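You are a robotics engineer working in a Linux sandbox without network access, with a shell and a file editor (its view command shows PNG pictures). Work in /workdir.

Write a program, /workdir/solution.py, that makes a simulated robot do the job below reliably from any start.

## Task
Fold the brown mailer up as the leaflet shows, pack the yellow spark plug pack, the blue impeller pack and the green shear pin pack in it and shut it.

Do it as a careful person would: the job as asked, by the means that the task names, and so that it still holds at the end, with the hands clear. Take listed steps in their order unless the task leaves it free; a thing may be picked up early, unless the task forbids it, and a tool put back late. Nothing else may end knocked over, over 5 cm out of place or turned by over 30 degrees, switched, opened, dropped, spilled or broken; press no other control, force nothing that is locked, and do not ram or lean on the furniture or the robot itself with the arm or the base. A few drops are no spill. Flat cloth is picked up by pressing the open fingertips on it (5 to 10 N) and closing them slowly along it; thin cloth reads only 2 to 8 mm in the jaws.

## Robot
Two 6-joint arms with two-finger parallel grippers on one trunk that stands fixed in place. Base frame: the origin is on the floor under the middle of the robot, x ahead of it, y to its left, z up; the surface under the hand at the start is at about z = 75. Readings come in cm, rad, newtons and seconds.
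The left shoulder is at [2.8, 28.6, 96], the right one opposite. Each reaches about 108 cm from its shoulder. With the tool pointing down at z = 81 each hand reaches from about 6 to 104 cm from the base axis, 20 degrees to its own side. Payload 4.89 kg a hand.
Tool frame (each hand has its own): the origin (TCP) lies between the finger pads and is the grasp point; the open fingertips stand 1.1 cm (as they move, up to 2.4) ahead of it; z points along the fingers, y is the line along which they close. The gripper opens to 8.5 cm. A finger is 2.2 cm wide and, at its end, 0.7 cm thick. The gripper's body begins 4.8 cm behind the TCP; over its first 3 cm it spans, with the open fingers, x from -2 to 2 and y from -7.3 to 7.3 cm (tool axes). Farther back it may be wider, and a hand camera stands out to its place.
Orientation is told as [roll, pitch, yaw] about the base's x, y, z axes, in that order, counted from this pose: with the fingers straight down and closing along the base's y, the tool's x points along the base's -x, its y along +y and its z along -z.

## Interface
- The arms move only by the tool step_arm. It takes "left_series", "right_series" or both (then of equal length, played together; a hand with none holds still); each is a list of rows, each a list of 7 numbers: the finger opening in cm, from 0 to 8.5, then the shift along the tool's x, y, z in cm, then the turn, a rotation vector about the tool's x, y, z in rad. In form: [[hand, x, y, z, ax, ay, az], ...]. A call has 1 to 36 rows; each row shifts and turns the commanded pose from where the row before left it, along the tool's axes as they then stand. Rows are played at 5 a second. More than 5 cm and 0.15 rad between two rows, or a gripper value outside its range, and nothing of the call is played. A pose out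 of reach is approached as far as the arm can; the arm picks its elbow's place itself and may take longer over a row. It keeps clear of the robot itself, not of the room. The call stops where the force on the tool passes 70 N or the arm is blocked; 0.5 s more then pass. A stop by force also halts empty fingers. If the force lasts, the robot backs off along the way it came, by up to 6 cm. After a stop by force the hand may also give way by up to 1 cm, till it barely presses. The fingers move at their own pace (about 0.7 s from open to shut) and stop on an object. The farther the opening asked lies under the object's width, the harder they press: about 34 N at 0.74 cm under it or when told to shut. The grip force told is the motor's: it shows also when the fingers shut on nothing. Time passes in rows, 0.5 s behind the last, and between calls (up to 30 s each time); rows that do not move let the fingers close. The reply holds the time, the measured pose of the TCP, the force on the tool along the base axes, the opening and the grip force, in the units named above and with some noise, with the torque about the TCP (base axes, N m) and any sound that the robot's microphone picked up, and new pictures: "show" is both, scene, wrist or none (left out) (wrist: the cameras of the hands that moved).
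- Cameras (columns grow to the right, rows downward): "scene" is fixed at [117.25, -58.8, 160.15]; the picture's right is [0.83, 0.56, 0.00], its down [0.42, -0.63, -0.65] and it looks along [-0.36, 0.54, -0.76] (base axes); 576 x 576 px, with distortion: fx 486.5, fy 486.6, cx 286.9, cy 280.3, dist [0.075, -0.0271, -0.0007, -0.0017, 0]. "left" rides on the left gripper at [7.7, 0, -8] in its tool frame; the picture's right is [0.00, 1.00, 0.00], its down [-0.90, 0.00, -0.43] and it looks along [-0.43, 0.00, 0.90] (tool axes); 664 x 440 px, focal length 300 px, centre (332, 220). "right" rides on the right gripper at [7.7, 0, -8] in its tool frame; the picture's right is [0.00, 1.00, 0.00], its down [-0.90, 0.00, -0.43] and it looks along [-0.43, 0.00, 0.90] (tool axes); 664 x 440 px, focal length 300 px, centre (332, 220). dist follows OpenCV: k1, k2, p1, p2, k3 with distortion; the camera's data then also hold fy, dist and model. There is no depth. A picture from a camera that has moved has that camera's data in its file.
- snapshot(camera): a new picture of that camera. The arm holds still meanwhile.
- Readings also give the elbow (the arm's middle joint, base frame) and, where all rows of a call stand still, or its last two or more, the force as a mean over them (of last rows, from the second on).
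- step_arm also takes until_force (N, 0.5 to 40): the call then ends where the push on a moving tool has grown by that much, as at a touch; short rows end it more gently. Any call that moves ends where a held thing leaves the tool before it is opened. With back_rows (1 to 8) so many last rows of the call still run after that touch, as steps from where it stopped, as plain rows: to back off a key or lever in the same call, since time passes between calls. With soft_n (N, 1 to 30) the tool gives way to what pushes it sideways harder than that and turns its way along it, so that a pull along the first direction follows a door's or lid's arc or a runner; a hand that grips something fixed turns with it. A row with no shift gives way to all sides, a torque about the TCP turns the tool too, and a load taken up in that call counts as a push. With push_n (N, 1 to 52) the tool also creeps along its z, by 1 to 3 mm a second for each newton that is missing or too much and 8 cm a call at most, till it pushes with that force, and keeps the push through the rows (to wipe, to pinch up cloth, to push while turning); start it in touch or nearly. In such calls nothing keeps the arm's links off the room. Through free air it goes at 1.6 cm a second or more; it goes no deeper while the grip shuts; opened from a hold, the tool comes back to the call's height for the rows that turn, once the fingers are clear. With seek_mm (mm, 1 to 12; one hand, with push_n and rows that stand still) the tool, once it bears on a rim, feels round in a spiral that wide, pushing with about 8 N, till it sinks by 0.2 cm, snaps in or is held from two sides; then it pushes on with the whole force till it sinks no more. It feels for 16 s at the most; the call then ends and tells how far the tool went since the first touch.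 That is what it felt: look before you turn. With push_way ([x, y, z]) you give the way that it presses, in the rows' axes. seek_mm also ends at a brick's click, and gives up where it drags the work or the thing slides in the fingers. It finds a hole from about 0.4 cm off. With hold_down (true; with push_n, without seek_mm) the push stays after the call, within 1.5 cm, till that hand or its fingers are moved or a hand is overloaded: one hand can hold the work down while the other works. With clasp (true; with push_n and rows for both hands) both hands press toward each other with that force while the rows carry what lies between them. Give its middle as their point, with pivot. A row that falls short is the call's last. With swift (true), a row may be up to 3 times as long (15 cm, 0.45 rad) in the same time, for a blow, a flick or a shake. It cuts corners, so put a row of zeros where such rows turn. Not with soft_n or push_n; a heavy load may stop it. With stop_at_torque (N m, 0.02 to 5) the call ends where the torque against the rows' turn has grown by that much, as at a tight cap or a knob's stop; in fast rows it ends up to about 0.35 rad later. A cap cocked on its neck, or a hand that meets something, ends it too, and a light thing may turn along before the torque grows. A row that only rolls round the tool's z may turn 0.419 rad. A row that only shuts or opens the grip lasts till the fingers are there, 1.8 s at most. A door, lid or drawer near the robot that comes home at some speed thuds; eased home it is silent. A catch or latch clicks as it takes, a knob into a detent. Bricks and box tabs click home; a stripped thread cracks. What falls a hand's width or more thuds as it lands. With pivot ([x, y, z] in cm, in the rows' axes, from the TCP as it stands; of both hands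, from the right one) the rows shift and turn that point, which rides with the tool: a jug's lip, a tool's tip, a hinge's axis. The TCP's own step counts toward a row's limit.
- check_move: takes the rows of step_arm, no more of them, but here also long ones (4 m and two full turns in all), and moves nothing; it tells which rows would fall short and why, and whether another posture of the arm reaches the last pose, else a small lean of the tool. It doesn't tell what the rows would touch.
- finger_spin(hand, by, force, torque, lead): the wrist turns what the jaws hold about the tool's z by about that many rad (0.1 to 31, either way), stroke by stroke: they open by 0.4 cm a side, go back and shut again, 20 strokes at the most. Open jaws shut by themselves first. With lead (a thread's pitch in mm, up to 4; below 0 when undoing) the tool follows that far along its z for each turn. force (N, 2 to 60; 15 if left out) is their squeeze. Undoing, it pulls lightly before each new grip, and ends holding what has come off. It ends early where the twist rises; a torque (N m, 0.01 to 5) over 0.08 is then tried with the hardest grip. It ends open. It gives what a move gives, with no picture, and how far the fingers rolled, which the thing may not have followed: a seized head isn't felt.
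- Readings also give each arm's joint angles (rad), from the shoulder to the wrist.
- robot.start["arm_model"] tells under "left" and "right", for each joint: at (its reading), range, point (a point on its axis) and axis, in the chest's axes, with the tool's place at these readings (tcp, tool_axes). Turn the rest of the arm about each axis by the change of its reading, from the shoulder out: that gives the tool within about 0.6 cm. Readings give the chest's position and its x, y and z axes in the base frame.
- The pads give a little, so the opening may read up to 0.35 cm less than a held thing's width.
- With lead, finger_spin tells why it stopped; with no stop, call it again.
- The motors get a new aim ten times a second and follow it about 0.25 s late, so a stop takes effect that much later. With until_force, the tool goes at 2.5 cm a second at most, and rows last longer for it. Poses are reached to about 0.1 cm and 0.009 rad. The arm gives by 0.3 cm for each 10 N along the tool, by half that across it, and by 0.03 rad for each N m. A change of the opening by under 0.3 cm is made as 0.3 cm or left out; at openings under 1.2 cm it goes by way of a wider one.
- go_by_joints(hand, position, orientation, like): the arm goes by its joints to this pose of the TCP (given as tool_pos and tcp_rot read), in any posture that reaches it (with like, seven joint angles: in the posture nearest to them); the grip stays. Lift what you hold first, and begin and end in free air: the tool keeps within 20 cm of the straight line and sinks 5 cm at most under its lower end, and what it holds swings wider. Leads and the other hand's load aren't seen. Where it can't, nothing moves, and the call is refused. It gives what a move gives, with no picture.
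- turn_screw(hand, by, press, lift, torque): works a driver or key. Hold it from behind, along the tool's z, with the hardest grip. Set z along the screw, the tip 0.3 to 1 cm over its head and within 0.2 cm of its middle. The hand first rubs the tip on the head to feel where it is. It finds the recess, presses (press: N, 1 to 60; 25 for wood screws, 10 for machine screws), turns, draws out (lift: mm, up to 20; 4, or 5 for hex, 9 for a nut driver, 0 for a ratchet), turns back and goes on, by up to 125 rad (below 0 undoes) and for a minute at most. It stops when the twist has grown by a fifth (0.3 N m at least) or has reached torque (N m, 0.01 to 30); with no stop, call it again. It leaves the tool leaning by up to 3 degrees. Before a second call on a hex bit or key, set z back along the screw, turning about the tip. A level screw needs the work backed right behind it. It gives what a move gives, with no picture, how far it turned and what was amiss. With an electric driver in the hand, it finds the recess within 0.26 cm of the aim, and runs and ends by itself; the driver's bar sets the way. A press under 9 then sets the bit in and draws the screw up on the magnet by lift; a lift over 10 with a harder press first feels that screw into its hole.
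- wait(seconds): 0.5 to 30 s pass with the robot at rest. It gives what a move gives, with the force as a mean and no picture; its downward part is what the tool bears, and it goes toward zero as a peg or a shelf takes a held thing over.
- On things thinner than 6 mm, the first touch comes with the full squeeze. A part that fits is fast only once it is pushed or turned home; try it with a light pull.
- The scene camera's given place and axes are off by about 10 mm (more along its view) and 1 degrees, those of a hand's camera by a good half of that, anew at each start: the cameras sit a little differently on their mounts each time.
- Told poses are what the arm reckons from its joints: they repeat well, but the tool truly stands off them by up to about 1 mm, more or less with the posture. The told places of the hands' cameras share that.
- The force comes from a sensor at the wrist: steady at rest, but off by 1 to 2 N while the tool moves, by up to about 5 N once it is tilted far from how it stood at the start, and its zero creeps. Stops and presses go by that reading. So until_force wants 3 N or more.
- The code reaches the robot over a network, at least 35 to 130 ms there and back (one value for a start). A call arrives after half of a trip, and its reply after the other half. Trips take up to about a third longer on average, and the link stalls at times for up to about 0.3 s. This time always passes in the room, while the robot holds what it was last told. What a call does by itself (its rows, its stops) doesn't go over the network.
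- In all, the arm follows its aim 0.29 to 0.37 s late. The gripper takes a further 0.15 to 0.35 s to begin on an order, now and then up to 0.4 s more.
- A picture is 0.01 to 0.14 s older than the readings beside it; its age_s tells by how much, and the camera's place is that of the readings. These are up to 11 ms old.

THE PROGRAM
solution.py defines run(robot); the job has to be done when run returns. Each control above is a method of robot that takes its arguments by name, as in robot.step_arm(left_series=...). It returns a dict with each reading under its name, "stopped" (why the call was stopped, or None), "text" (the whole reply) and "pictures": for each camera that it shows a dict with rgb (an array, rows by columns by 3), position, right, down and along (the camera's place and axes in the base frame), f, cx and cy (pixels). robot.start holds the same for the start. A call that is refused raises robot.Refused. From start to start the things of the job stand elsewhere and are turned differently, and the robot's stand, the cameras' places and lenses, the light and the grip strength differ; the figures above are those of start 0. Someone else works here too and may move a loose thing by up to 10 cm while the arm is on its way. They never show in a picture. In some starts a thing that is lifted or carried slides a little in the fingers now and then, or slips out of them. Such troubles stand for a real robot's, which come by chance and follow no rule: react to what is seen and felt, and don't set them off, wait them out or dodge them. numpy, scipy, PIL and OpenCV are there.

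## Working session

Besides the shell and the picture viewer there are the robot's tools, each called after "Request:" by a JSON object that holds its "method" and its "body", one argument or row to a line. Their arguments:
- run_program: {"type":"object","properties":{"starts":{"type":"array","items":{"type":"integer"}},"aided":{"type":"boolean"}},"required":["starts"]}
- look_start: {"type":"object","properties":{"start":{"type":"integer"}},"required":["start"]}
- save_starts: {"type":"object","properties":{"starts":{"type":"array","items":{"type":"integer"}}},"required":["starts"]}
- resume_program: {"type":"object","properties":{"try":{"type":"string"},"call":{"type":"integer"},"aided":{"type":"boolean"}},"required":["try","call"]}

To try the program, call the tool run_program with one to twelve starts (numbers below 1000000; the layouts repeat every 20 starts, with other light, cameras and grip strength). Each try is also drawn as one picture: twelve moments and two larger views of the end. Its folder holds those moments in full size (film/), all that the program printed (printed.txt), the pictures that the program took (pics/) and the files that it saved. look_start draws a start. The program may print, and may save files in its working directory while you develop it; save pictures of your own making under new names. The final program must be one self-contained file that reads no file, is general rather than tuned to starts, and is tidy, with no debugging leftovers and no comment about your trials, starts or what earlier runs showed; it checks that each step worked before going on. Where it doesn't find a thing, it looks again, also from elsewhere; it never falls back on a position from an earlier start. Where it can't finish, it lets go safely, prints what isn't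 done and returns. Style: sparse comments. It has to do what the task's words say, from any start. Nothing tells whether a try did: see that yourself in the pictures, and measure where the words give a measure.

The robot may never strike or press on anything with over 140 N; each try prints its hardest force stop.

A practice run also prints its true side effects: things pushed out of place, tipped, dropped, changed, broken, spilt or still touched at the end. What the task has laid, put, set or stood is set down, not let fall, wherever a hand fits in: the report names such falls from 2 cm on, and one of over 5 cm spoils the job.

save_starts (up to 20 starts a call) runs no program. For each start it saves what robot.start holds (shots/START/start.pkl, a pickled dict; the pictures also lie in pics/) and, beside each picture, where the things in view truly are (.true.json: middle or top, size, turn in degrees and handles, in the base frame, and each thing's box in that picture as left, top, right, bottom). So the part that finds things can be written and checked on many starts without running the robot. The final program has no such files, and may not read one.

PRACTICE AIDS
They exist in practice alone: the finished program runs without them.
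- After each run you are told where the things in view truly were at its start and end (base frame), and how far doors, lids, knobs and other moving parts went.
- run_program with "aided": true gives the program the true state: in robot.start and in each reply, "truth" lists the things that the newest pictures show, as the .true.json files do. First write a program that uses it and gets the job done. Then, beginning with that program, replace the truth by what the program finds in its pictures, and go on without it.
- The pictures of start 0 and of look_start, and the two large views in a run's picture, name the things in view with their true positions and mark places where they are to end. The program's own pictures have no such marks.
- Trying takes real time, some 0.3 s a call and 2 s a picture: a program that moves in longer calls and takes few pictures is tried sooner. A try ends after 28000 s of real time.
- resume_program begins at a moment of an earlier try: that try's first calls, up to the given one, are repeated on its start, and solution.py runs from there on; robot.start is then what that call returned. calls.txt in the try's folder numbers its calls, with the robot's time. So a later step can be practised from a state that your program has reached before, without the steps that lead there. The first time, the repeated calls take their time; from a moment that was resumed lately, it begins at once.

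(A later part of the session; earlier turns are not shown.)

```bash
cd /workdir && cat mk.sh && ls -la . src dev && cat src/a_head.py src/b_see.py
```

```text
#!/bin/sh
# mk.sh [dev pieces...] : builds solution.py
cd /workdir && cat src/*.py "$@" > solution.py && python3 -m py_compile solution.py && rm -rf __pycache__
.:
total 116
drwxr-xr-x  9 agent agent  4096 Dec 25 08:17 .
drwxr-xr-x 22 root  root   4096 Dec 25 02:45 ..
drwxr-xr-x  2 agent agent  4096 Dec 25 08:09 dev
-rwxr-xr-x  1 agent agent   161 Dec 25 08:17 mk.sh
drwxr-xr-x  2 agent agent  4096 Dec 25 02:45 pics
drwxr-xr-x 47 agent agent  4096 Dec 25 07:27 runs
drwxr-xr-x 22 agent agent  4096 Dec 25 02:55 shots
-rw-r--r--  1 agent agent 54517 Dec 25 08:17 solution.py
drwxr-xr-x  2 agent agent  4096 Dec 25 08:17 src
drwxr-xr-x  3 agent agent  4096 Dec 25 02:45 start0
-rw-r--r--  1 agent agent   870 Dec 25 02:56 tab.py
-rw-r--r--  1 agent agent   937 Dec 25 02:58 tab2.py
drwxr-xr-x  2 agent agent  4096 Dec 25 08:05 v

dev:
total 180
drwxr-xr-x 2 agent agent  4096 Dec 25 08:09 .
drwxr-xr-x 9 agent agent  4096 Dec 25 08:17 ..
-rw-r--r-- 1 agent agent  1794 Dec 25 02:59 e1.py
-rw-r--r-- 1 agent agent  1590 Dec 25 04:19 e10.py
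-rw-r--r-- 1 agent agent   231 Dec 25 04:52 e11.py
-rw-r--r-- 1 agent agent  1226 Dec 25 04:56 e12.py
-rw-r--r-- 1 agent agent   298 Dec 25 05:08 e13.py
-rw-r--r-- 1 agent agent   348 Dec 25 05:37 e14.py
-rw-r--r-- 1 agent agent   231 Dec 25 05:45 e15.py
-rw-r--r-- 1 agent agent   336 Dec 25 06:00 e16.py
-rw-r--r-- 1 agent agent  1536 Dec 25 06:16 e17.py
-rw-r--r-- 1 agent agent   482 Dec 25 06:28 e18.py
-rw-r--r-- 1 agent agent   393 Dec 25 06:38 e19.py
-rw-r--r-- 1 agent agent  1386 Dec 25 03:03 e2.py
-rw-r--r-- 1 agent agent   459 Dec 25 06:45 e20.py
-rw-r--r-- 1 agent agent  1382 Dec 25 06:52 e21.py
-rw-r--r-- 1 agent agent   955 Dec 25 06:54 e22.py
-rw-r--r-- 1 agent agent   510 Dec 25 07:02 e23.py
-rw-r--r-- 1 agent agent   751 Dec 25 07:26 e24.py
-rw-r--r-- 1 agent agent  1962 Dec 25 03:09 e3.py
-rw-r--r-- 1 agent agent  1840 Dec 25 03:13 e4.py
-rw-r--r-- 1 agent agent  1581 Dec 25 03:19 e5.py
-rw-r--r-- 1 agent agent  2377 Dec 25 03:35 e6.py
-rw-r--r-- 1 agent agent  1399 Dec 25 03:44 e7.py
-rw-r--r-- 1 agent agent  1553 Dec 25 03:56 e8.py
-rw-r--r-- 1 agent agent  1851 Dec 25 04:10 e9.py
-rw-r--r-- 1 agent agent  4365 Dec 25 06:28 lib0.py
-rw-r--r-- 1 agent agent  3311 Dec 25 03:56 lib1.py
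-rw-r--r-- 1 agent agent 10527 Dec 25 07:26 lib2.py
-rw-r--r-- 1 agent agent  4708 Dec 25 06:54 lib3.py
-rw-r--r-- 1 agent agent   769 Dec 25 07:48 stats.py
-rw-r--r-- 1 agent agent  1049 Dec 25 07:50 t1.py
-rw-r--r-- 1 agent agent  1150 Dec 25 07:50 t2.py
-rw-r--r-- 1 agent agent  1122 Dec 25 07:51 t3.py
-rw-r--r-- 1 agent agent   987 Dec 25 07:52 t4.py
-rw-r--r-- 1 agent agent   720 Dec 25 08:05 t5.py
-rw-r--r-- 1 agent agent   894 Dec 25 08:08 t6.py
-rw-r--r-- 1 agent agent  1166 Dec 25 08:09 t7.py
-rw-r--r-- 1 agent agent   693 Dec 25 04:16 top.py
-rw-r--r-- 1 agent agent  1992 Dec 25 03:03 vis.py
-rw-r--r-- 1 agent agent  2162 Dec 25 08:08 vt.py

src:
total 72
drwxr-xr-x 2 agent agent  4096 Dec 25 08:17 .
drwxr-xr-x 9 agent agent  4096 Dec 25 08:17 ..
-rw-r--r-- 1 agent agent   861 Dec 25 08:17 a_head.py
-rw-r--r-- 1 agent agent 14482 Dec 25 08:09 b_see.py
-rw-r--r-- 1 agent agent  5090 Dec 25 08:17 c_arms.py
-rw-r--r-- 1 agent agent 10968 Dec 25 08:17 d_job.py
-rw-r--r-- 1 agent agent 11259 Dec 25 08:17 e_fold.py
-rw-r--r-- 1 agent agent 11857 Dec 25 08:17 f_shut.py
"""Folds the mailer, packs the three spares packs in it and shuts it.

Units are cm, degrees and newtons. The mailer's frame has its origin on the table under the middle of the base,
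u to the right as seen from the front wall, v toward the lid and z up.
"""
import re
from functools import partial

import cv2
import numpy as np
from scipy.spatial.transform import Rotation

U, V, Z = np.eye(3)
TABLE = 75.0
CARD = 0.3
BOARD = 0.9
HAND = {1: 'right', -1: 'left'}


class Trouble(Exception):
    pass


def vec(*a):
    return np.array(a, float)


def unit(v):
    return np.asarray(v, float) / np.linalg.norm(v)


def rot(axis, deg):
    return cv2.Rodrigues(unit(axis) * np.radians(deg))[0]


def heading(deg):
    return vec(np.cos(np.radians(deg)), np.sin(np.radians(deg)), 0)


def wrap(deg, period=360):
    return (deg + period / 2) % period - period / 2


# ---------------------------------------------------------------- the die-cut blank

def die():
    """Panels as (name, parent, point on the crease, direction away from the crease, convex outline)."""
    def mirrored(half):
        return half + [(-u, v) for u, v in half[::-1]]

    panels = [('base', None, None, None, mirrored([(10.33, -6.15), (10.33, 6.15)])),
              ('front wall', 'base', (0, -6.15), -V, mirrored([(10.0, -6.15), (10.0, -12.42)])),
              ('back wall', 'base', (0, 6.15), V, mirrored([(10.0, 6.15), (10.0, 12.44)])),
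              ('lid', 'back wall', (0, 12.44), V, mirrored([(9.2, 12.44), (9.2, 24.42)])),
              ('tuck flap', 'lid', (0, 24.42), V,
               mirrored([(8.7, 24.42), (8.7, 27.9), (8.45, 28.95), (7.75, 29.72), (6.7, 30.02)]))]
    ear = [(10.0, 6.35), (15.55, 6.35), (15.55, 10.6), (13.1, 11.97), (10.0, 12.2)]
    wing = [(9.2, 12.62), (11.7, 13.8), (13.7, 16.3), (14.5, 17.9), (14.5, 21.85), (9.2, 23.65)]
    for k, side in HAND.items():
        for name, parent, crease, outline in [
                ('front ear', 'front wall', 10.0, [(u, -v) for u, v in ear]),
                ('back ear', 'back wall', 10.0, ear),
                ('lid wing', 'lid', 9.2, wing),
                ('outer wall', 'base', 10.33, [(10.33, -6.25), (16.63, -6.25), (16.63, 6.25), (10.33, 6.25)]),
                ('wall top', side + ' outer wall', 16.63, [(16.63, -5.8), (17.3, -5.8), (17.3, 5.8), (16.63, 5.8)]),
                ('inner wall', side + ' wall top', 17.3, [(17.3, -5.78), (23.3, -5.5), (23.3, 5.5), (17.3, 5.78)])]:
            panels.append((f'{side} {name}', parent, (k * crease, 0), k * U, [(k * u, v) for u, v in outline]))
    return panels


class Shape:
    """Convex prisms; each has corners, points on its top, and samples along its edges with the edges' directions."""

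    def __init__(self, prisms, spacing, coarse):
        self.corners, self.inner, self.samples, self.tangents = [], [], [], []
        for outline, low, high in prisms:
            faces = [np.array([(u, v, z) for u, v in outline], float) for z in (low, high)]
            edges = [(a, b) for face in faces for a, b in zip(face, np.roll(face, 1, 0))]
            if high - low > 1:
                edges += list(zip(*faces))
            points, ways = [], []
            for a, b in edges:
                n = max(1, int(np.linalg.norm(b - a) / spacing))
                points += [a + (b - a) * (i + 0.5) / n for i in range(n)]
                ways += [unit(b - a)] * n
            us, vs = (np.linspace(a, b, 2 * int((b - a) / coarse) + 3)[1::2]
                      for a, b in zip(np.min(outline, 0), np.max(outline, 0)))
            self.inner.append(np.array([(u, v, high) for u in us for v in vs
                                        if cv2.pointPolygonTest(np.float32(outline), (u, v), False) > 0]))
            self.corners.append(np.vstack(faces))
            self.samples.append(np.array(points))
            self.tangents.append(np.array(ways))

    def posed(self, parts, state):
        return [points @ R.T + origin for points, (R, origin) in zip(parts, self.frames(state))]


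class Mailer(Shape):
    PANELS = die()
    HINGES = [panel[0] for panel in PANELS[1:]]

    def __init__(self):
        super().__init__([(panel[4], -CARD / 2, CARD / 2) for panel in self.PANELS], 0.6, 3.5)

    def frames(self, state):
        frames = {}
        for name, parent, crease, out, _ in self.PANELS:
            if parent is None:
                frames[name] = (rot(Z, state['yaw']) @ rot(-V, state['roll']),
                                vec(state['x'], state['y'], TABLE + CARD / 2 + state['z']))
            else:
                R, origin = frames[parent]
                turn, point = rot((out[1], -out[0], 0), state[name]), vec(*crease, 0)
                frames[name] = R @ turn, origin + R @ (point - turn @ point)
        return list(frames.values())

    @staticmethod
    def contrast(view):
        return view.red - view.blue - 0.12, view.card, view.table, view.card - np.float32(2) * view.table


class Pack(Shape):
    def __init__(self, name, length, width, height, colour):
        self.name, self.length, self.width, self.height, self.colour = name, length, width, height, colour
        outline = [(a * length / 2, b * width / 2) for a, b in ((1, 1), (-1, 1), (-1, -1), (1, -1))]
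        super().__init__([(outline, 0, height)], 0.4, 0.9)

    @staticmethod
    def frames(state):
        return [(rot(Z, state['yaw']), vec(state['x'], state['y'], TABLE + state['z']))]

    def contrast(self, view):
        coloured = morph(self.colour(view.red, view.blue) & (view.light > 22), cv2.MORPH_OPEN, 2)
        body = morph(coloured, cv2.MORPH_CLOSE, 11)
        band = view.light < 0.62 * cv2.morphologyEx(view.light, cv2.MORPH_CLOSE, np.ones((13, 13), np.uint8))
        ground = morph((view.card | view.table) & ~band, cv2.MORPH_OPEN, 3) & ~body
        tone = cv2.GaussianBlur(0.5 - ground.astype(np.float32), (0, 0), 1.0)
        return tone, morph(body, cv2.MORPH_DILATE, 25) & ~ground, ground, body - np.float32(1) * ground


MAILER = Mailer()
GREEN = Pack('green shear pin pack', 7.0, 4.2, 2.0, lambda red, blue: (red < -0.3) & (blue < -0.15))
YELLOW = Pack('yellow spark plug pack', 9.0, 2.6, 2.4, lambda red, blue: (red > 0) & (blue < -0.65 - 1.5 * red))
BLUE = Pack('blue impeller pack', 5.6, 5.4, 2.6, lambda red, blue: (red < -0.35) & (blue > 0.3))


# ---------------------------------------------------------------- pictures

HALO = 0.6  # pixels by which blur widens a bright outline


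def morph(mask, operation, size):
    return cv2.morphologyEx(mask.view(np.uint8), operation, np.ones((size, size), np.uint8)) > 0


def sample(image, pixels, smooth=False):
    if image.dtype == bool:
        image = image.view(np.uint8)
    pixels = pixels.astype(np.float32).reshape(len(pixels), -1, 2)
    return cv2.remap(image, pixels, None, cv2.INTER_LINEAR if smooth else cv2.INTER_NEAREST)


class View:
    """A picture, its colours balanced on the table top and sorted into card and table.

    mount corrects the camera's told place and axes; a state may add to it under the keys (camera, 0..5).
    """

    def __init__(self, camera, picture, mount):
        self.camera, self.lens, self.mount, self.contrasts = camera, picture, mount, {}
        self.axes = np.array([picture['right'], picture['down'], picture['along']], float)
        self.position = np.array(picture['position'], float)
        rgb = cv2.GaussianBlur(picture['rgb'].astype(np.float32), (0, 0), 0.7) + 3
        self.size = rgb.shape[:2]
        red, blue = np.log(rgb[..., 0] / rgb[..., 1]), np.log(rgb[..., 2] / rgb[..., 1])
        top = (abs(red + 0.25) < 0.16) & (abs(blue - 0.05) < 0.14) & (rgb[..., 1] > 70)
        if top.mean() > 0.02:
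            rgb *= np.exp([-0.22 - np.median(red[top]), 0, 0.06 - np.median(blue[top])]).astype(np.float32)
        self.red, self.blue = np.log(rgb[..., 0] / rgb[..., 1]), np.log(rgb[..., 2] / rgb[..., 1])
        self.light = rgb[..., 1]
        self.table = (abs(self.red + 0.24) < 0.17) & (abs(self.blue - 0.07) < 0.15) & (self.light > 25)
        self.card = ((self.red > 0.1) & (self.red < 0.75) & (self.blue < -0.15) & (self.blue > -0.5 - 1.2 * self.red)
                     & (rgb[..., 0] - rgb[..., 2] > 16))

    def contrast(self, shape):
        """Images of: a tone that is positive on the shape, its inside, its background, and the likeness to it."""
        if shape not in self.contrasts:
            self.contrasts[shape] = shape.contrast(self)
        return self.contrasts[shape]

    def project(self, points, state):
        mount, lens = self.mount + [state.get((self.camera, i), 0.0) for i in range(6)], self.lens
        p = (points - self.position) @ (Rotation.from_rotvec(np.radians(mount[3:])).as_matrix() @ self.axes).T
        p += mount[:3]
        depth = np.maximum(p[..., 2], 1.0)
        x, y = p[..., 0] / depth, p[..., 1] / depth
        if lens.get('dist') is not None:
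            k1, k2, p1, p2, k3 = lens['dist']
            r2 = np.minimum(x * x + y * y, 1.0)
            radial = 1 + r2 * (k1 + r2 * (k2 + r2 * k3))
            x, y = (x * radial + 2 * p1 * x * y + p2 * (r2 + 2 * x * x),
                    y * radial + p1 * (r2 + 2 * y * y) + 2 * p2 * x * y)
        return np.stack([lens['cx'] + lens['f'] * x, lens['cy'] + lens.get('fy', lens['f']) * y], -1) - 0.5

    def silhouette(self, shape, state, scale=1):
        mask = np.zeros((self.size[0] * scale, self.size[1] * scale), np.uint8)
        for corners in shape.posed(shape.corners, state):
            pixels = np.clip((self.project(corners, state) + 0.5) * scale - 0.5, -4000, 4000)
            cv2.fillConvexPoly(mask, cv2.convexHull(np.round(pixels * 16).astype(np.int32)), 1, shift=4)
        return mask


def outline_offsets(view, shape, state, reach):
    """The samples on the shape's silhouette, their outward normals, and how far out the seen outline lies."""
    points = np.vstack(shape.posed(shape.samples, state))
    pixels = view.project(points, state)
    ahead = [p + 0.1 * t for p, t in zip(shape.samples, shape.tangents)]
    along = view.project(np.vstack(shape.posed(ahead, state)), state) - pixels
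    normals = along[:, ::-1] * (1, -1) / (np.linalg.norm(along, axis=1, keepdims=True) + 1e-9)
    mask = view.silhouette(shape, state, 3)
    probes = pixels[:, None] + normals[:, None] * vec(-4, -2, -0.7, 0.7, 2, 4)[:, None]
    covered = sample(mask, (probes + 0.5) * 3 - 0.5) > 0
    flip = covered[:, 3]
    normals[flip], covered[flip] = -normals[flip], covered[flip, ::-1]
    framed = np.all((pixels > 4) & (pixels < np.array(view.size[::-1]) - 5), 1)
    index = np.flatnonzero(framed & covered[:, 1] & covered[:, 2] & ~covered[:, 3:].any(1)
                           & ((points - view.position) @ view.axes[2] > 5))
    if not len(index):
        return index, normals[index], np.zeros(0), np.zeros(0, bool)
    steps = np.arange(-reach - 3, reach + 5.0)
    probes = pixels[index, None] + normals[index, None] * steps[:, None]
    tone, inner, outer, _ = view.contrast(shape)
    tone, inner, outer = sample(tone, probes, True), sample(inner, probes) > 0, sample(outer, probes) > 0
    a, b = tone[:, 3:-4], tone[:, 4:-3]
    crossing = (a > 0) & (b <= 0) & (inner[:, 1:-6] | inner[:, :-7]) & (outer[:, 6:-1] | outer[:, 7:])
    offsets = np.where(crossing, steps[3:-4] + a / np.maximum(a - b, 1e-6) - HALO, np.inf)
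    offsets = offsets[np.arange(len(index)), abs(offsets).argmin(1)]
    # where the outside is seen just inside the outline, or the outline is found, the sample tells something
    telling = np.isfinite(offsets) | outer[:, reach]
    return index, normals[index], offsets, telling


def fit(views, shape, state, spread, reaches=(24, 16, 10, 6, 4, 3, 3)):
    """Moves the entries of state that spread names till the shape's outline lies on the pictures.

    Returns the new state, and the count and share of outline samples that agree with it.
    """
    names, state = list(spread), dict(state)
    prior, sigma = np.array([state.get(n, 0.0) for n in names]), np.array([spread[n] for n in names], float)
    values = prior.copy()
    for reach in reaches:
        state.update(zip(names, values))
        H, g, agree, told = np.diag(sigma ** -2), (prior - values) / sigma ** 2, 0, 0
        points = np.vstack(shape.posed(shape.samples, state))
        trials = [{**state, n: state[n] + 0.02} for n in names]
        moved = [points if isinstance(n, tuple) else np.vstack(shape.posed(shape.samples, t))
                 for n, t in zip(names, trials)]
        for view in views:
            index, normals, offsets, telling = outline_offsets(view, shape, state, reach)
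            agree, told = agree + np.sum(abs(offsets) < 2), told + telling.sum()
            found = np.isfinite(offsets)
            if found.sum() < 3:
                continue
            index, normals, offsets = index[found], normals[found], offsets[found]
            here = view.project(points[index], state)
            J = np.stack([np.sum((view.project(p[index], t) - here) * normals, 1) / 0.02
                          for p, t in zip(moved, trials)], 1)
            noise = max(1.0, reach / 3)
            weights = 1 / (1 + (offsets / noise) ** 2) / noise ** 2 / max(1.0, len(index) / 50)
            H += J.T @ (J * weights[:, None])
            g += J.T @ (weights * offsets)
        values = values + np.linalg.solve(H, g)
    state.update(zip(names, values))
    return state, agree, agree / max(told, 1)


def search(views, shape, state, reach, step, yaws):
    """For each yaw the place within reach that lays the shape best on its colour; the best of them first."""
    local = np.vstack(shape.posed(shape.inner, {**state, 'x': 0, 'y': 0, 'yaw': 0}))
    shifts = np.arange(-reach, reach + step / 2, step)
    places = np.array([(state['x'] + a, state['y'] + b, 0) for a in shifts for b in shifts])
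    found = []
    for yaw in yaws:
        points = places[:, None] + local @ rot(Z, yaw).T
        scores = sum(sample(view.contrast(shape)[3], view.project(points, state)).mean(1) for view in views)
        x, y, _ = places[scores >= scores.max() - 0.02].mean(0) if reach < 6 else places[scores.argmax()]
        found.append((scores.max(), {**state, 'x': x, 'y': y, 'yaw': yaw}))
    return [state for _, state in sorted(found, key=lambda entry: -entry[0])]


def find(views, shape, state, reach, step, yaws, spread):
    """Searches coarsely, then finely, and fits; returns the best result of fit."""
    results = []
    for rough in search(views, shape, state, reach, step, yaws)[:4]:
        close = search(views, shape, rough, 1.5 * step, step / 4, rough['yaw'] + np.arange(-6, 7, 3))[0]
        results.append(fit(views, shape, close, spread))
    return max(results, key=lambda result: result[1] * result[2])


def choose(views, state, options):
    """The mailer's state with that option whose silhouette covers most card and least table.

    What the pictures cannot tell apart is settled by the nearness to the given state.
    """
    def score(option):
        trial = {**state, **option}
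        covered = sum(int(np.sum(view.card[mask])) - int(np.sum(view.table[mask]))
                      for view in views for mask in [view.silhouette(MAILER, trial) > 0])
        return covered - 2 * sum(abs(value - state[name]) for name, value in option.items())

    return {**state, **max(options, key=score)}
```

```bash
cd /workdir && cat src/c_arms.py src/d_job.py
```

```text
# ---------------------------------------------------------------- the arms

def tip_length(gap):
    """How far the fingertips stand ahead of the TCP at this opening."""
    return np.sqrt(5.75 ** 2 - (gap / 2 - 0.55) ** 2) - 3.3


def tip_extent(R, way):
    return 1.1 * abs(R[:, 0] @ way) + 0.7 * abs(R[:, 1] @ way)


def tool(camera=-90, lean_u=0, lean_v=0):
    """Tool axes: pointing down with the camera toward that heading, then the wrist leant toward u and v."""
    x = heading(camera)
    R = np.column_stack([x, np.cross(-Z, x), -Z])
    lean = np.hypot(lean_u, lean_v)
    return rot((-lean_v, lean_u, 0), lean) @ R if lean > 1e-6 else R


def outward(k, lean=0):
    return tool(90 - 90 * k, lean * k)


def moved(pose, shift=(0, 0, 0), gap=None):
    return pose[0] + shift, pose[1], pose[2] if gap is None else gap


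def trace(start, route, step, turn):
    """One pose (position, axes, opening) a row; a number in the route stands for so many rows at rest."""
    path = []
    for goal in route:
        if isinstance(goal, int):
            path += [start] * goal
            continue
        shift, spin = goal[0] - start[0], Rotation.from_matrix(start[1].T @ goal[1]).as_rotvec()
        n = int(np.ceil(max(np.linalg.norm(shift) / step, np.linalg.norm(spin) / turn, 1) - 1e-6))
        path += [(start[0] + shift * i / n, start[1] @ Rotation.from_rotvec(spin * i / n).as_matrix(), goal[2])
                 for i in range(1, n + 1)]
        start = goal
    return path


def rows(start, path):
    return [[float(np.clip(b[2], 0, 8.5)), *(a[1].T @ (b[0] - a[0])).tolist(),
             *Rotation.from_matrix(a[1].T @ b[1]).as_rotvec().tolist()] for a, b in zip([start] + path, path)]


class Arms:
    """The hands are 1 (right) and -1 (left), like the sides of the mailer."""

    def __init__(self, robot):
        self.robot, self.reply, self.clicks = robot, robot.start, 0
        self.mounts = {camera: np.zeros(6) for camera in ('scene', 'left', 'right')}
        self.aim = {k: (*self.pose(k), self.gap(k)) for k in HAND}

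    def pose(self, k):
        turn = Rotation.from_euler('xyz', self.reply[HAND[k] + '_tcp_rot']).as_matrix()
        return np.array(self.reply[HAND[k] + '_tool_pos'], float), turn @ np.diag([-1.0, 1, -1])

    def force(self, k):
        return np.array(self.reply[HAND[k] + '_contact_force'], float)

    def gap(self, k):
        return float(np.clip(self.reply[HAND[k] + '_finger_gap'], 0, 8.5))

    def note(self, reply):
        self.reply = reply
        self.clicks += sum(sounds.count('click') for sounds in re.findall('heard:.*', reply['text']))

    def sync(self, k):
        self.aim[k] = (*self.pose(k), self.aim[k][2])

    def move(self, routes, step=4.0, turn=0.14, carrying=False, **options):
        """Plays the hands' routes together. Returns whether that ended early, at a touch that was asked for."""
        paths = {k: trace(self.aim[k], route, step, turn) for k, route in routes.items()}
        count = max(map(len, paths.values()))
        paths = {k: path + path[-1:] * (count - len(path)) for k, path in paths.items()}
        for first in range(0, count, 36):
            series = {HAND[k] + '_series': rows(self.aim[k], path[first:first + 36]) for k, path in paths.items()}
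            self.note(self.robot.step_arm(**series, **options))
            stopped = self.reply['stopped'] or ''
            row = re.search(r'row (\d+)', stopped)
            last = min(first + (int(row[1]) if row else 36), count) - 1
            self.aim.update({k: path[last] for k, path in paths.items()})
            if stopped:
                for k in HAND:
                    self.sync(k)
                if 'as was asked' in stopped:
                    return True
                if 'held thing left' in stopped and not carrying:
                    return self.move({k: path[last:] for k, path in paths.items()}, step, turn, **options)
                raise Trouble(stopped)
            for k in paths:
                if f'{HAND[k]} hand out of reach' in self.reply['text']:
                    short = np.linalg.norm(self.aim[k][0] - self.pose(k)[0])
                    self.sync(k)
                    if short > 0.6 + np.linalg.norm(self.force(k)) / 20:
                        raise Trouble(f'the {HAND[k]} hand does not reach')
        return False

    def go(self, k, *route, **options):
        return self.move({k: route}, **options)

    def set_gap(self, k, gap):
        self.go(k, moved(self.aim[k], gap=gap))
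        return self.gap(k)

    def drawn_back(self, k, by):
        return moved(self.aim[k], -by * self.aim[k][1][:, 2])

    def wait(self, seconds):
        self.note(self.robot.wait(seconds=seconds))

    def view(self, camera):
        return View(camera, self.robot.snapshot(camera=camera)['pictures'][camera], self.mounts[camera])

    def overview(self):
        if self.reply is self.robot.start:
            return [View(camera, picture, self.mounts[camera]) for camera, picture in self.reply['pictures'].items()]
        return [self.view(camera) for camera in self.mounts]


# ---------------------------------------------------------------- finding and holding the mailer

FLAT = dict(x=65.0, y=0.0, yaw=-90.0, z=0.0, roll=0.0, **dict.fromkeys(Mailer.HINGES, 0.0))
GRID = np.stack(np.meshgrid(np.arange(0.0, 130), np.arange(-100.0, 100), [TABLE], indexing='ij'), -1)[:, :, 0]


def angles(hinge, low, high, step=6):
    return [{hinge: angle} for angle in range(low, high + 1, step)]


def hinged(origin, out, up, r, deg):
    """The point at r along a panel that has turned from out toward up, and the normal of its outer face."""
    c, s = np.cos(np.radians(deg)), np.sin(np.radians(deg))
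    return origin + r * (out * c + up * s), out * s - up * c


def require(condition, trouble):
    if not condition:
        raise Trouble(trouble)


class Bench:
    def __init__(self, robot):
        self.robot, self.arms = robot, Arms(robot)
        self.go, self.move = self.arms.go, self.arms.move
        self.state, self.doubts, self.packs = dict(FLAT), [], {}
        self.free = self.holder = self.picked = None

    @property
    def axes(self):
        return rot(Z, self.state['yaw'])

    def point(self, local):
        return vec(self.state['x'], self.state['y'], TABLE) + self.axes @ local

    def local(self, point):
        return (point - self.point((0, 0, 0))) @ self.axes

    def at(self, tips, R, gap=0.0, opening=None):
        """The pose with the middle of the fingertips, when they are gap apart, at that place in the mailer's frame."""
        return self.point(tips - R[:, 2] * tip_length(gap)), self.axes @ R, gap if opening is None else opening

    def touching(self, R, point, normal):
        tips = point + normal * (CARD / 2 + tip_extent(R, normal))
        return self.at(np.maximum(tips, (-np.inf, -np.inf, 0.15 + tip_extent(R, Z))), R)

    def parked(self, k):
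        return self.at((26 * k, -4, 20), tool())

    def tips(self, k):
        p, R = self.arms.pose(k)
        return self.local(p + R[:, 2] * tip_length(self.arms.gap(k)))

    def force(self, k):
        return self.arms.force(k) @ self.axes

    def survey(self):
        for x, y in (55, 22), (75, 22), (45, 45), (60, 30):
            if self.calibrate(self.arms.overview()):
                return
            self.move({k: [(vec(x, -k * y, TABLE + 32), tool(180), 0), 2] for k in HAND})
        raise Trouble('the flat mailer is not in sight')

    def calibrate(self, overview):
        """Finds the blank, and from three more views a hand how its camera really sits; maps table and packs."""
        spread = {'x': 3, 'y': 3, 'yaw': 8, **{(camera, i): 0.6 for camera in HAND.values() for i in range(6)}}
        rough, agree, share = find(overview, MAILER, FLAT, 54, 3, range(-180, 180, 10),
                                   {**spread, **{('scene', i): 1.2 for i in range(6)}})
        if agree < 120 or share < 0.75:
            return False
        self.state, views = {**FLAT, 'x': rough['x'], 'y': rough['y']}, []
        for u, v, z, turned, lean in (17, -3, 25, False, 0), (16, 4, 22, True, 0), (24, -2, 14, False, 45):
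            self.move({k: [self.at((u * k, v, z), outward(k) if turned else tool(lean_u=lean * k)), 2] for k in HAND})
            views += [self.arms.view(camera) for camera in HAND.values()]
        state = fit(views, MAILER, {**self.state, 'yaw': rough['yaw']}, spread)[0]
        if any(fit([view], MAILER, state, {'x': 0.01}, [3])[2] < 0.75 for view in views):
            return False
        for camera in HAND.values():
            self.arms.mounts[camera] += [state.pop((camera, i)) for i in range(6)]
        self.state = state
        views += [view for view in overview if view.camera != 'scene']
        free = morph(sum(sample(view.table, view.project(GRID, {})) for view in views) > 0, cv2.MORPH_OPEN, 3)
        blank = np.zeros(free.shape, np.uint8)
        for corners in MAILER.posed(MAILER.corners, state):
            cv2.fillConvexPoly(blank, cv2.convexHull(np.int32(np.round(corners - GRID[0, 0])[:, 1::-1])), 1)
        self.free = morph(free | morph(blank, cv2.MORPH_DILATE, 3), cv2.MORPH_CLOSE, 3)
        for pack in GREEN, YELLOW, BLUE:
            self.packs[pack] = self.spot(pack, views, state, 54)
        return True

    def spot(self, pack, views, near, reach):
        """The pack's pose within reach of near, on the board, the table or the mailer's base; None if not seen."""
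        state = {'x': near['x'], 'y': near['y'], 'z': BOARD, 'yaw': 0}
        spread = {'x': 1, 'y': 1, 'yaw': 15, 'z': 0.05}
        state, agree, share = find(views, pack, state, reach, 1.5, range(0, 180, 30), spread)
        place = vec(state['x'], state['y'], TABLE)
        cell = np.clip(np.round(place - GRID[0, 0])[:2].astype(int), 0, np.array(self.free.shape) - 1)
        if self.free[tuple(cell)]:
            boxed = np.all(abs(self.local(place)) < (10, 6, 1))
            state, agree, share = fit(views, pack, {**state, 'z': CARD if boxed else 0}, spread)
        return state if agree > 18 and share > 0.4 else None

    def room(self, areas, wish):
        """The place near wish where these areas (u0, u1, v0, v1) of the squared-up mailer lie on free table."""
        needed = np.zeros((81, 81), np.float32)
        for u0, u1, v0, v1 in areas:
            needed[40 + v0:41 + v1, 40 - u1:41 - u0] = 1
        cost = cv2.filter2D(np.float32(~self.free), -1, needed) + np.linalg.norm(GRID[..., :2] - wish, axis=-1)
        return GRID[np.unravel_index(cost.argmin(), cost.shape)][:2]

    def look(self, hands, doubts=()):
        """Fits the mailer to new pictures from these hands; each doubt lists the ways some hinges may stand."""
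        self.move({k: [1] for k in hands})
        views = [self.arms.view(HAND[k]) for k in hands]

        def refit(state):
            hinges = {hinge: 2 for hinge in Mailer.HINGES if abs(state[hinge]) > 3}
            hinges.update({hinge: 4 for options in doubts for hinge in options[0]})
            return fit(views, MAILER, state, {'x': 0.8, 'y': 0.8, 'yaw': 3, **hinges})

        for displaced in False, True:
            state = self.state
            if displaced:
                yaws = state['yaw'] + np.arange(-40, 41, 8)
                state = find(views, MAILER, state, 14, 2, yaws, {'x': 1, 'y': 1, 'yaw': 4})[0]
            state, agree, share = refit(state)
            for _ in range(2 if doubts else 0):
                for options in doubts:
                    state = choose(views, state, options)
                state, agree, share = refit(state)
            if agree > 30 and share > 0.8:
                self.state = state
                return views
        raise Trouble('the mailer does not look as expected')

    def press(self, k, u, v, R, force, gap=0):
        """Holds the card down at (u, v) so that it bears on the hand with about that force."""
        height, force = CARD + 0.05 + 1.1 * abs(R[2, 0]), self.axes @ force
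        self.go(k, self.at((u, v, 9), R, gap), self.at((u, v, height + 0.9), R, gap),
                self.at((u, v, height + 0.1), R, gap), 2)
        zero = self.arms.force(k)
        self.go(k, moved(self.arms.aim[k], -force[2] / 30 * vec(0.15, 0, 1)), 2, step=0.35)
        self.go(k, moved(self.arms.aim[k], (self.arms.force(k) - zero - force) / 30), 2)
        require(self.arms.force(k)[2] - zero[2] > force[2] / 2, 'the card is not held down')

    def lift_off(self, k, by=10):
        self.arms.sync(k)
        self.go(k, self.arms.drawn_back(k, by))

    def grip(self, k):
        """Takes the front wall from above; only then the other hand lets go of it."""
        if self.holder == k and self.arms.gap(k) > 0.15:
            return
        self.go(k, self.at((16 * k, -6.3, 14), outward(k, 20), 4))
        if self.holder != -k:
            self.look([k])
        self.go(k, self.at((6.8 * k, -6.3, 10), outward(k, 20), 4))
        self.clasp(k)
        if self.holder == -k:
            self.release()
            self.go(-k, self.at((-20 * k, -6, 14), tool(lean_u=-45 * k)))
        self.holder = k

    def clasp(self, k):
        self.go(k, self.at((4.5 * k, -6.15, 3.5), outward(k, 20), 4), 1, step=1.5)
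        require(0.15 < self.arms.set_gap(k, 0) < 0.7, 'the front wall is not in the fingers')
        self.state['front wall'] = 90

    def release(self):
        k, self.holder = self.holder, None
        self.arms.set_gap(k, 3.5)
        self.go(k, self.arms.drawn_back(k, 7))

    def slide(self, place=None):
        """Draws the mailer to that place by its front wall, and then turns it square to the robot."""
        p, R, _ = self.arms.aim[self.holder]
        p, R, route = self.local(p), self.axes.T @ R, []
        if place is not None:
            self.state['x'], self.state['y'] = place
        for yaw in np.linspace(self.state['yaw'], -90, 2 + int(abs(self.state['yaw'] + 90) / 10)):
            self.state['yaw'] = yaw
            route.append((self.point(p), self.axes @ R, 0))
        self.go(self.holder, *route, step=2, turn=0.08)

    def tilt(self, side, about, deg):
        """The holder rolls the mailer about a line that far off its middle, to raise this side; returns its pose."""
        options = [{'roll': side * t, 'z': about * np.sin(np.radians(t))} for t in np.linspace(0, deg, 7)]
        for _ in range(3):
            p, R, _ = level = self.arms.aim[self.holder]
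            turn, pivot = rot(self.axes @ -V, side * deg), self.point(-U * side * about)
            self.go(self.holder, (pivot + turn @ (p - pivot), turn @ R, 0), 2, step=1)
            if abs(choose([self.arms.view(HAND[side])], {**self.state, **options[-1]}, options)['roll']) > 0.7 * deg:
                return level
            self.lower(level, regrip=True)
            self.look([side])
        raise Trouble('the mailer slips in the fingers')

    def lower(self, level, regrip=False):
        if self.go(self.holder, level, step=1, until_force=10) or regrip:
            self.arms.set_gap(self.holder, 4)
            self.clasp(self.holder)

    def withdraw(self):
        """Sets down a held pack, unloads the card, and takes the hands clear; the holder goes last."""
        if self.picked and self.arms.gap(1) > self.arms.aim[1][2] + 0.3:
            above = [moved(pose, Z * (TABLE + 13 - pose[0][2])) for pose in (self.arms.aim[1], self.picked)]
            self.go(1, *above, moved(self.picked, Z * 4))
            self.go(1, moved(self.picked, -Z * 0.3), step=0.3, until_force=4)
        self.picked = None
        for k in sorted(HAND, key=lambda k: (k == self.holder, self.arms.force(k)[2] > 8)):
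            self.arms.sync(k)
            if self.arms.gap(k) > 0.15:
                self.arms.set_gap(k, min(self.arms.gap(k) + 2, 8.5))
            if self.tips(k)[2] < 19 or abs(self.tips(k)[0]) < 20:
                back = self.arms.drawn_back(k, 8)
                self.go(k, back, moved(back, Z * max(0, TABLE + 22 - back[0][2])), step=1.5)
        self.holder = None
        self.move({k: [self.parked(k)] for k in HAND})
```

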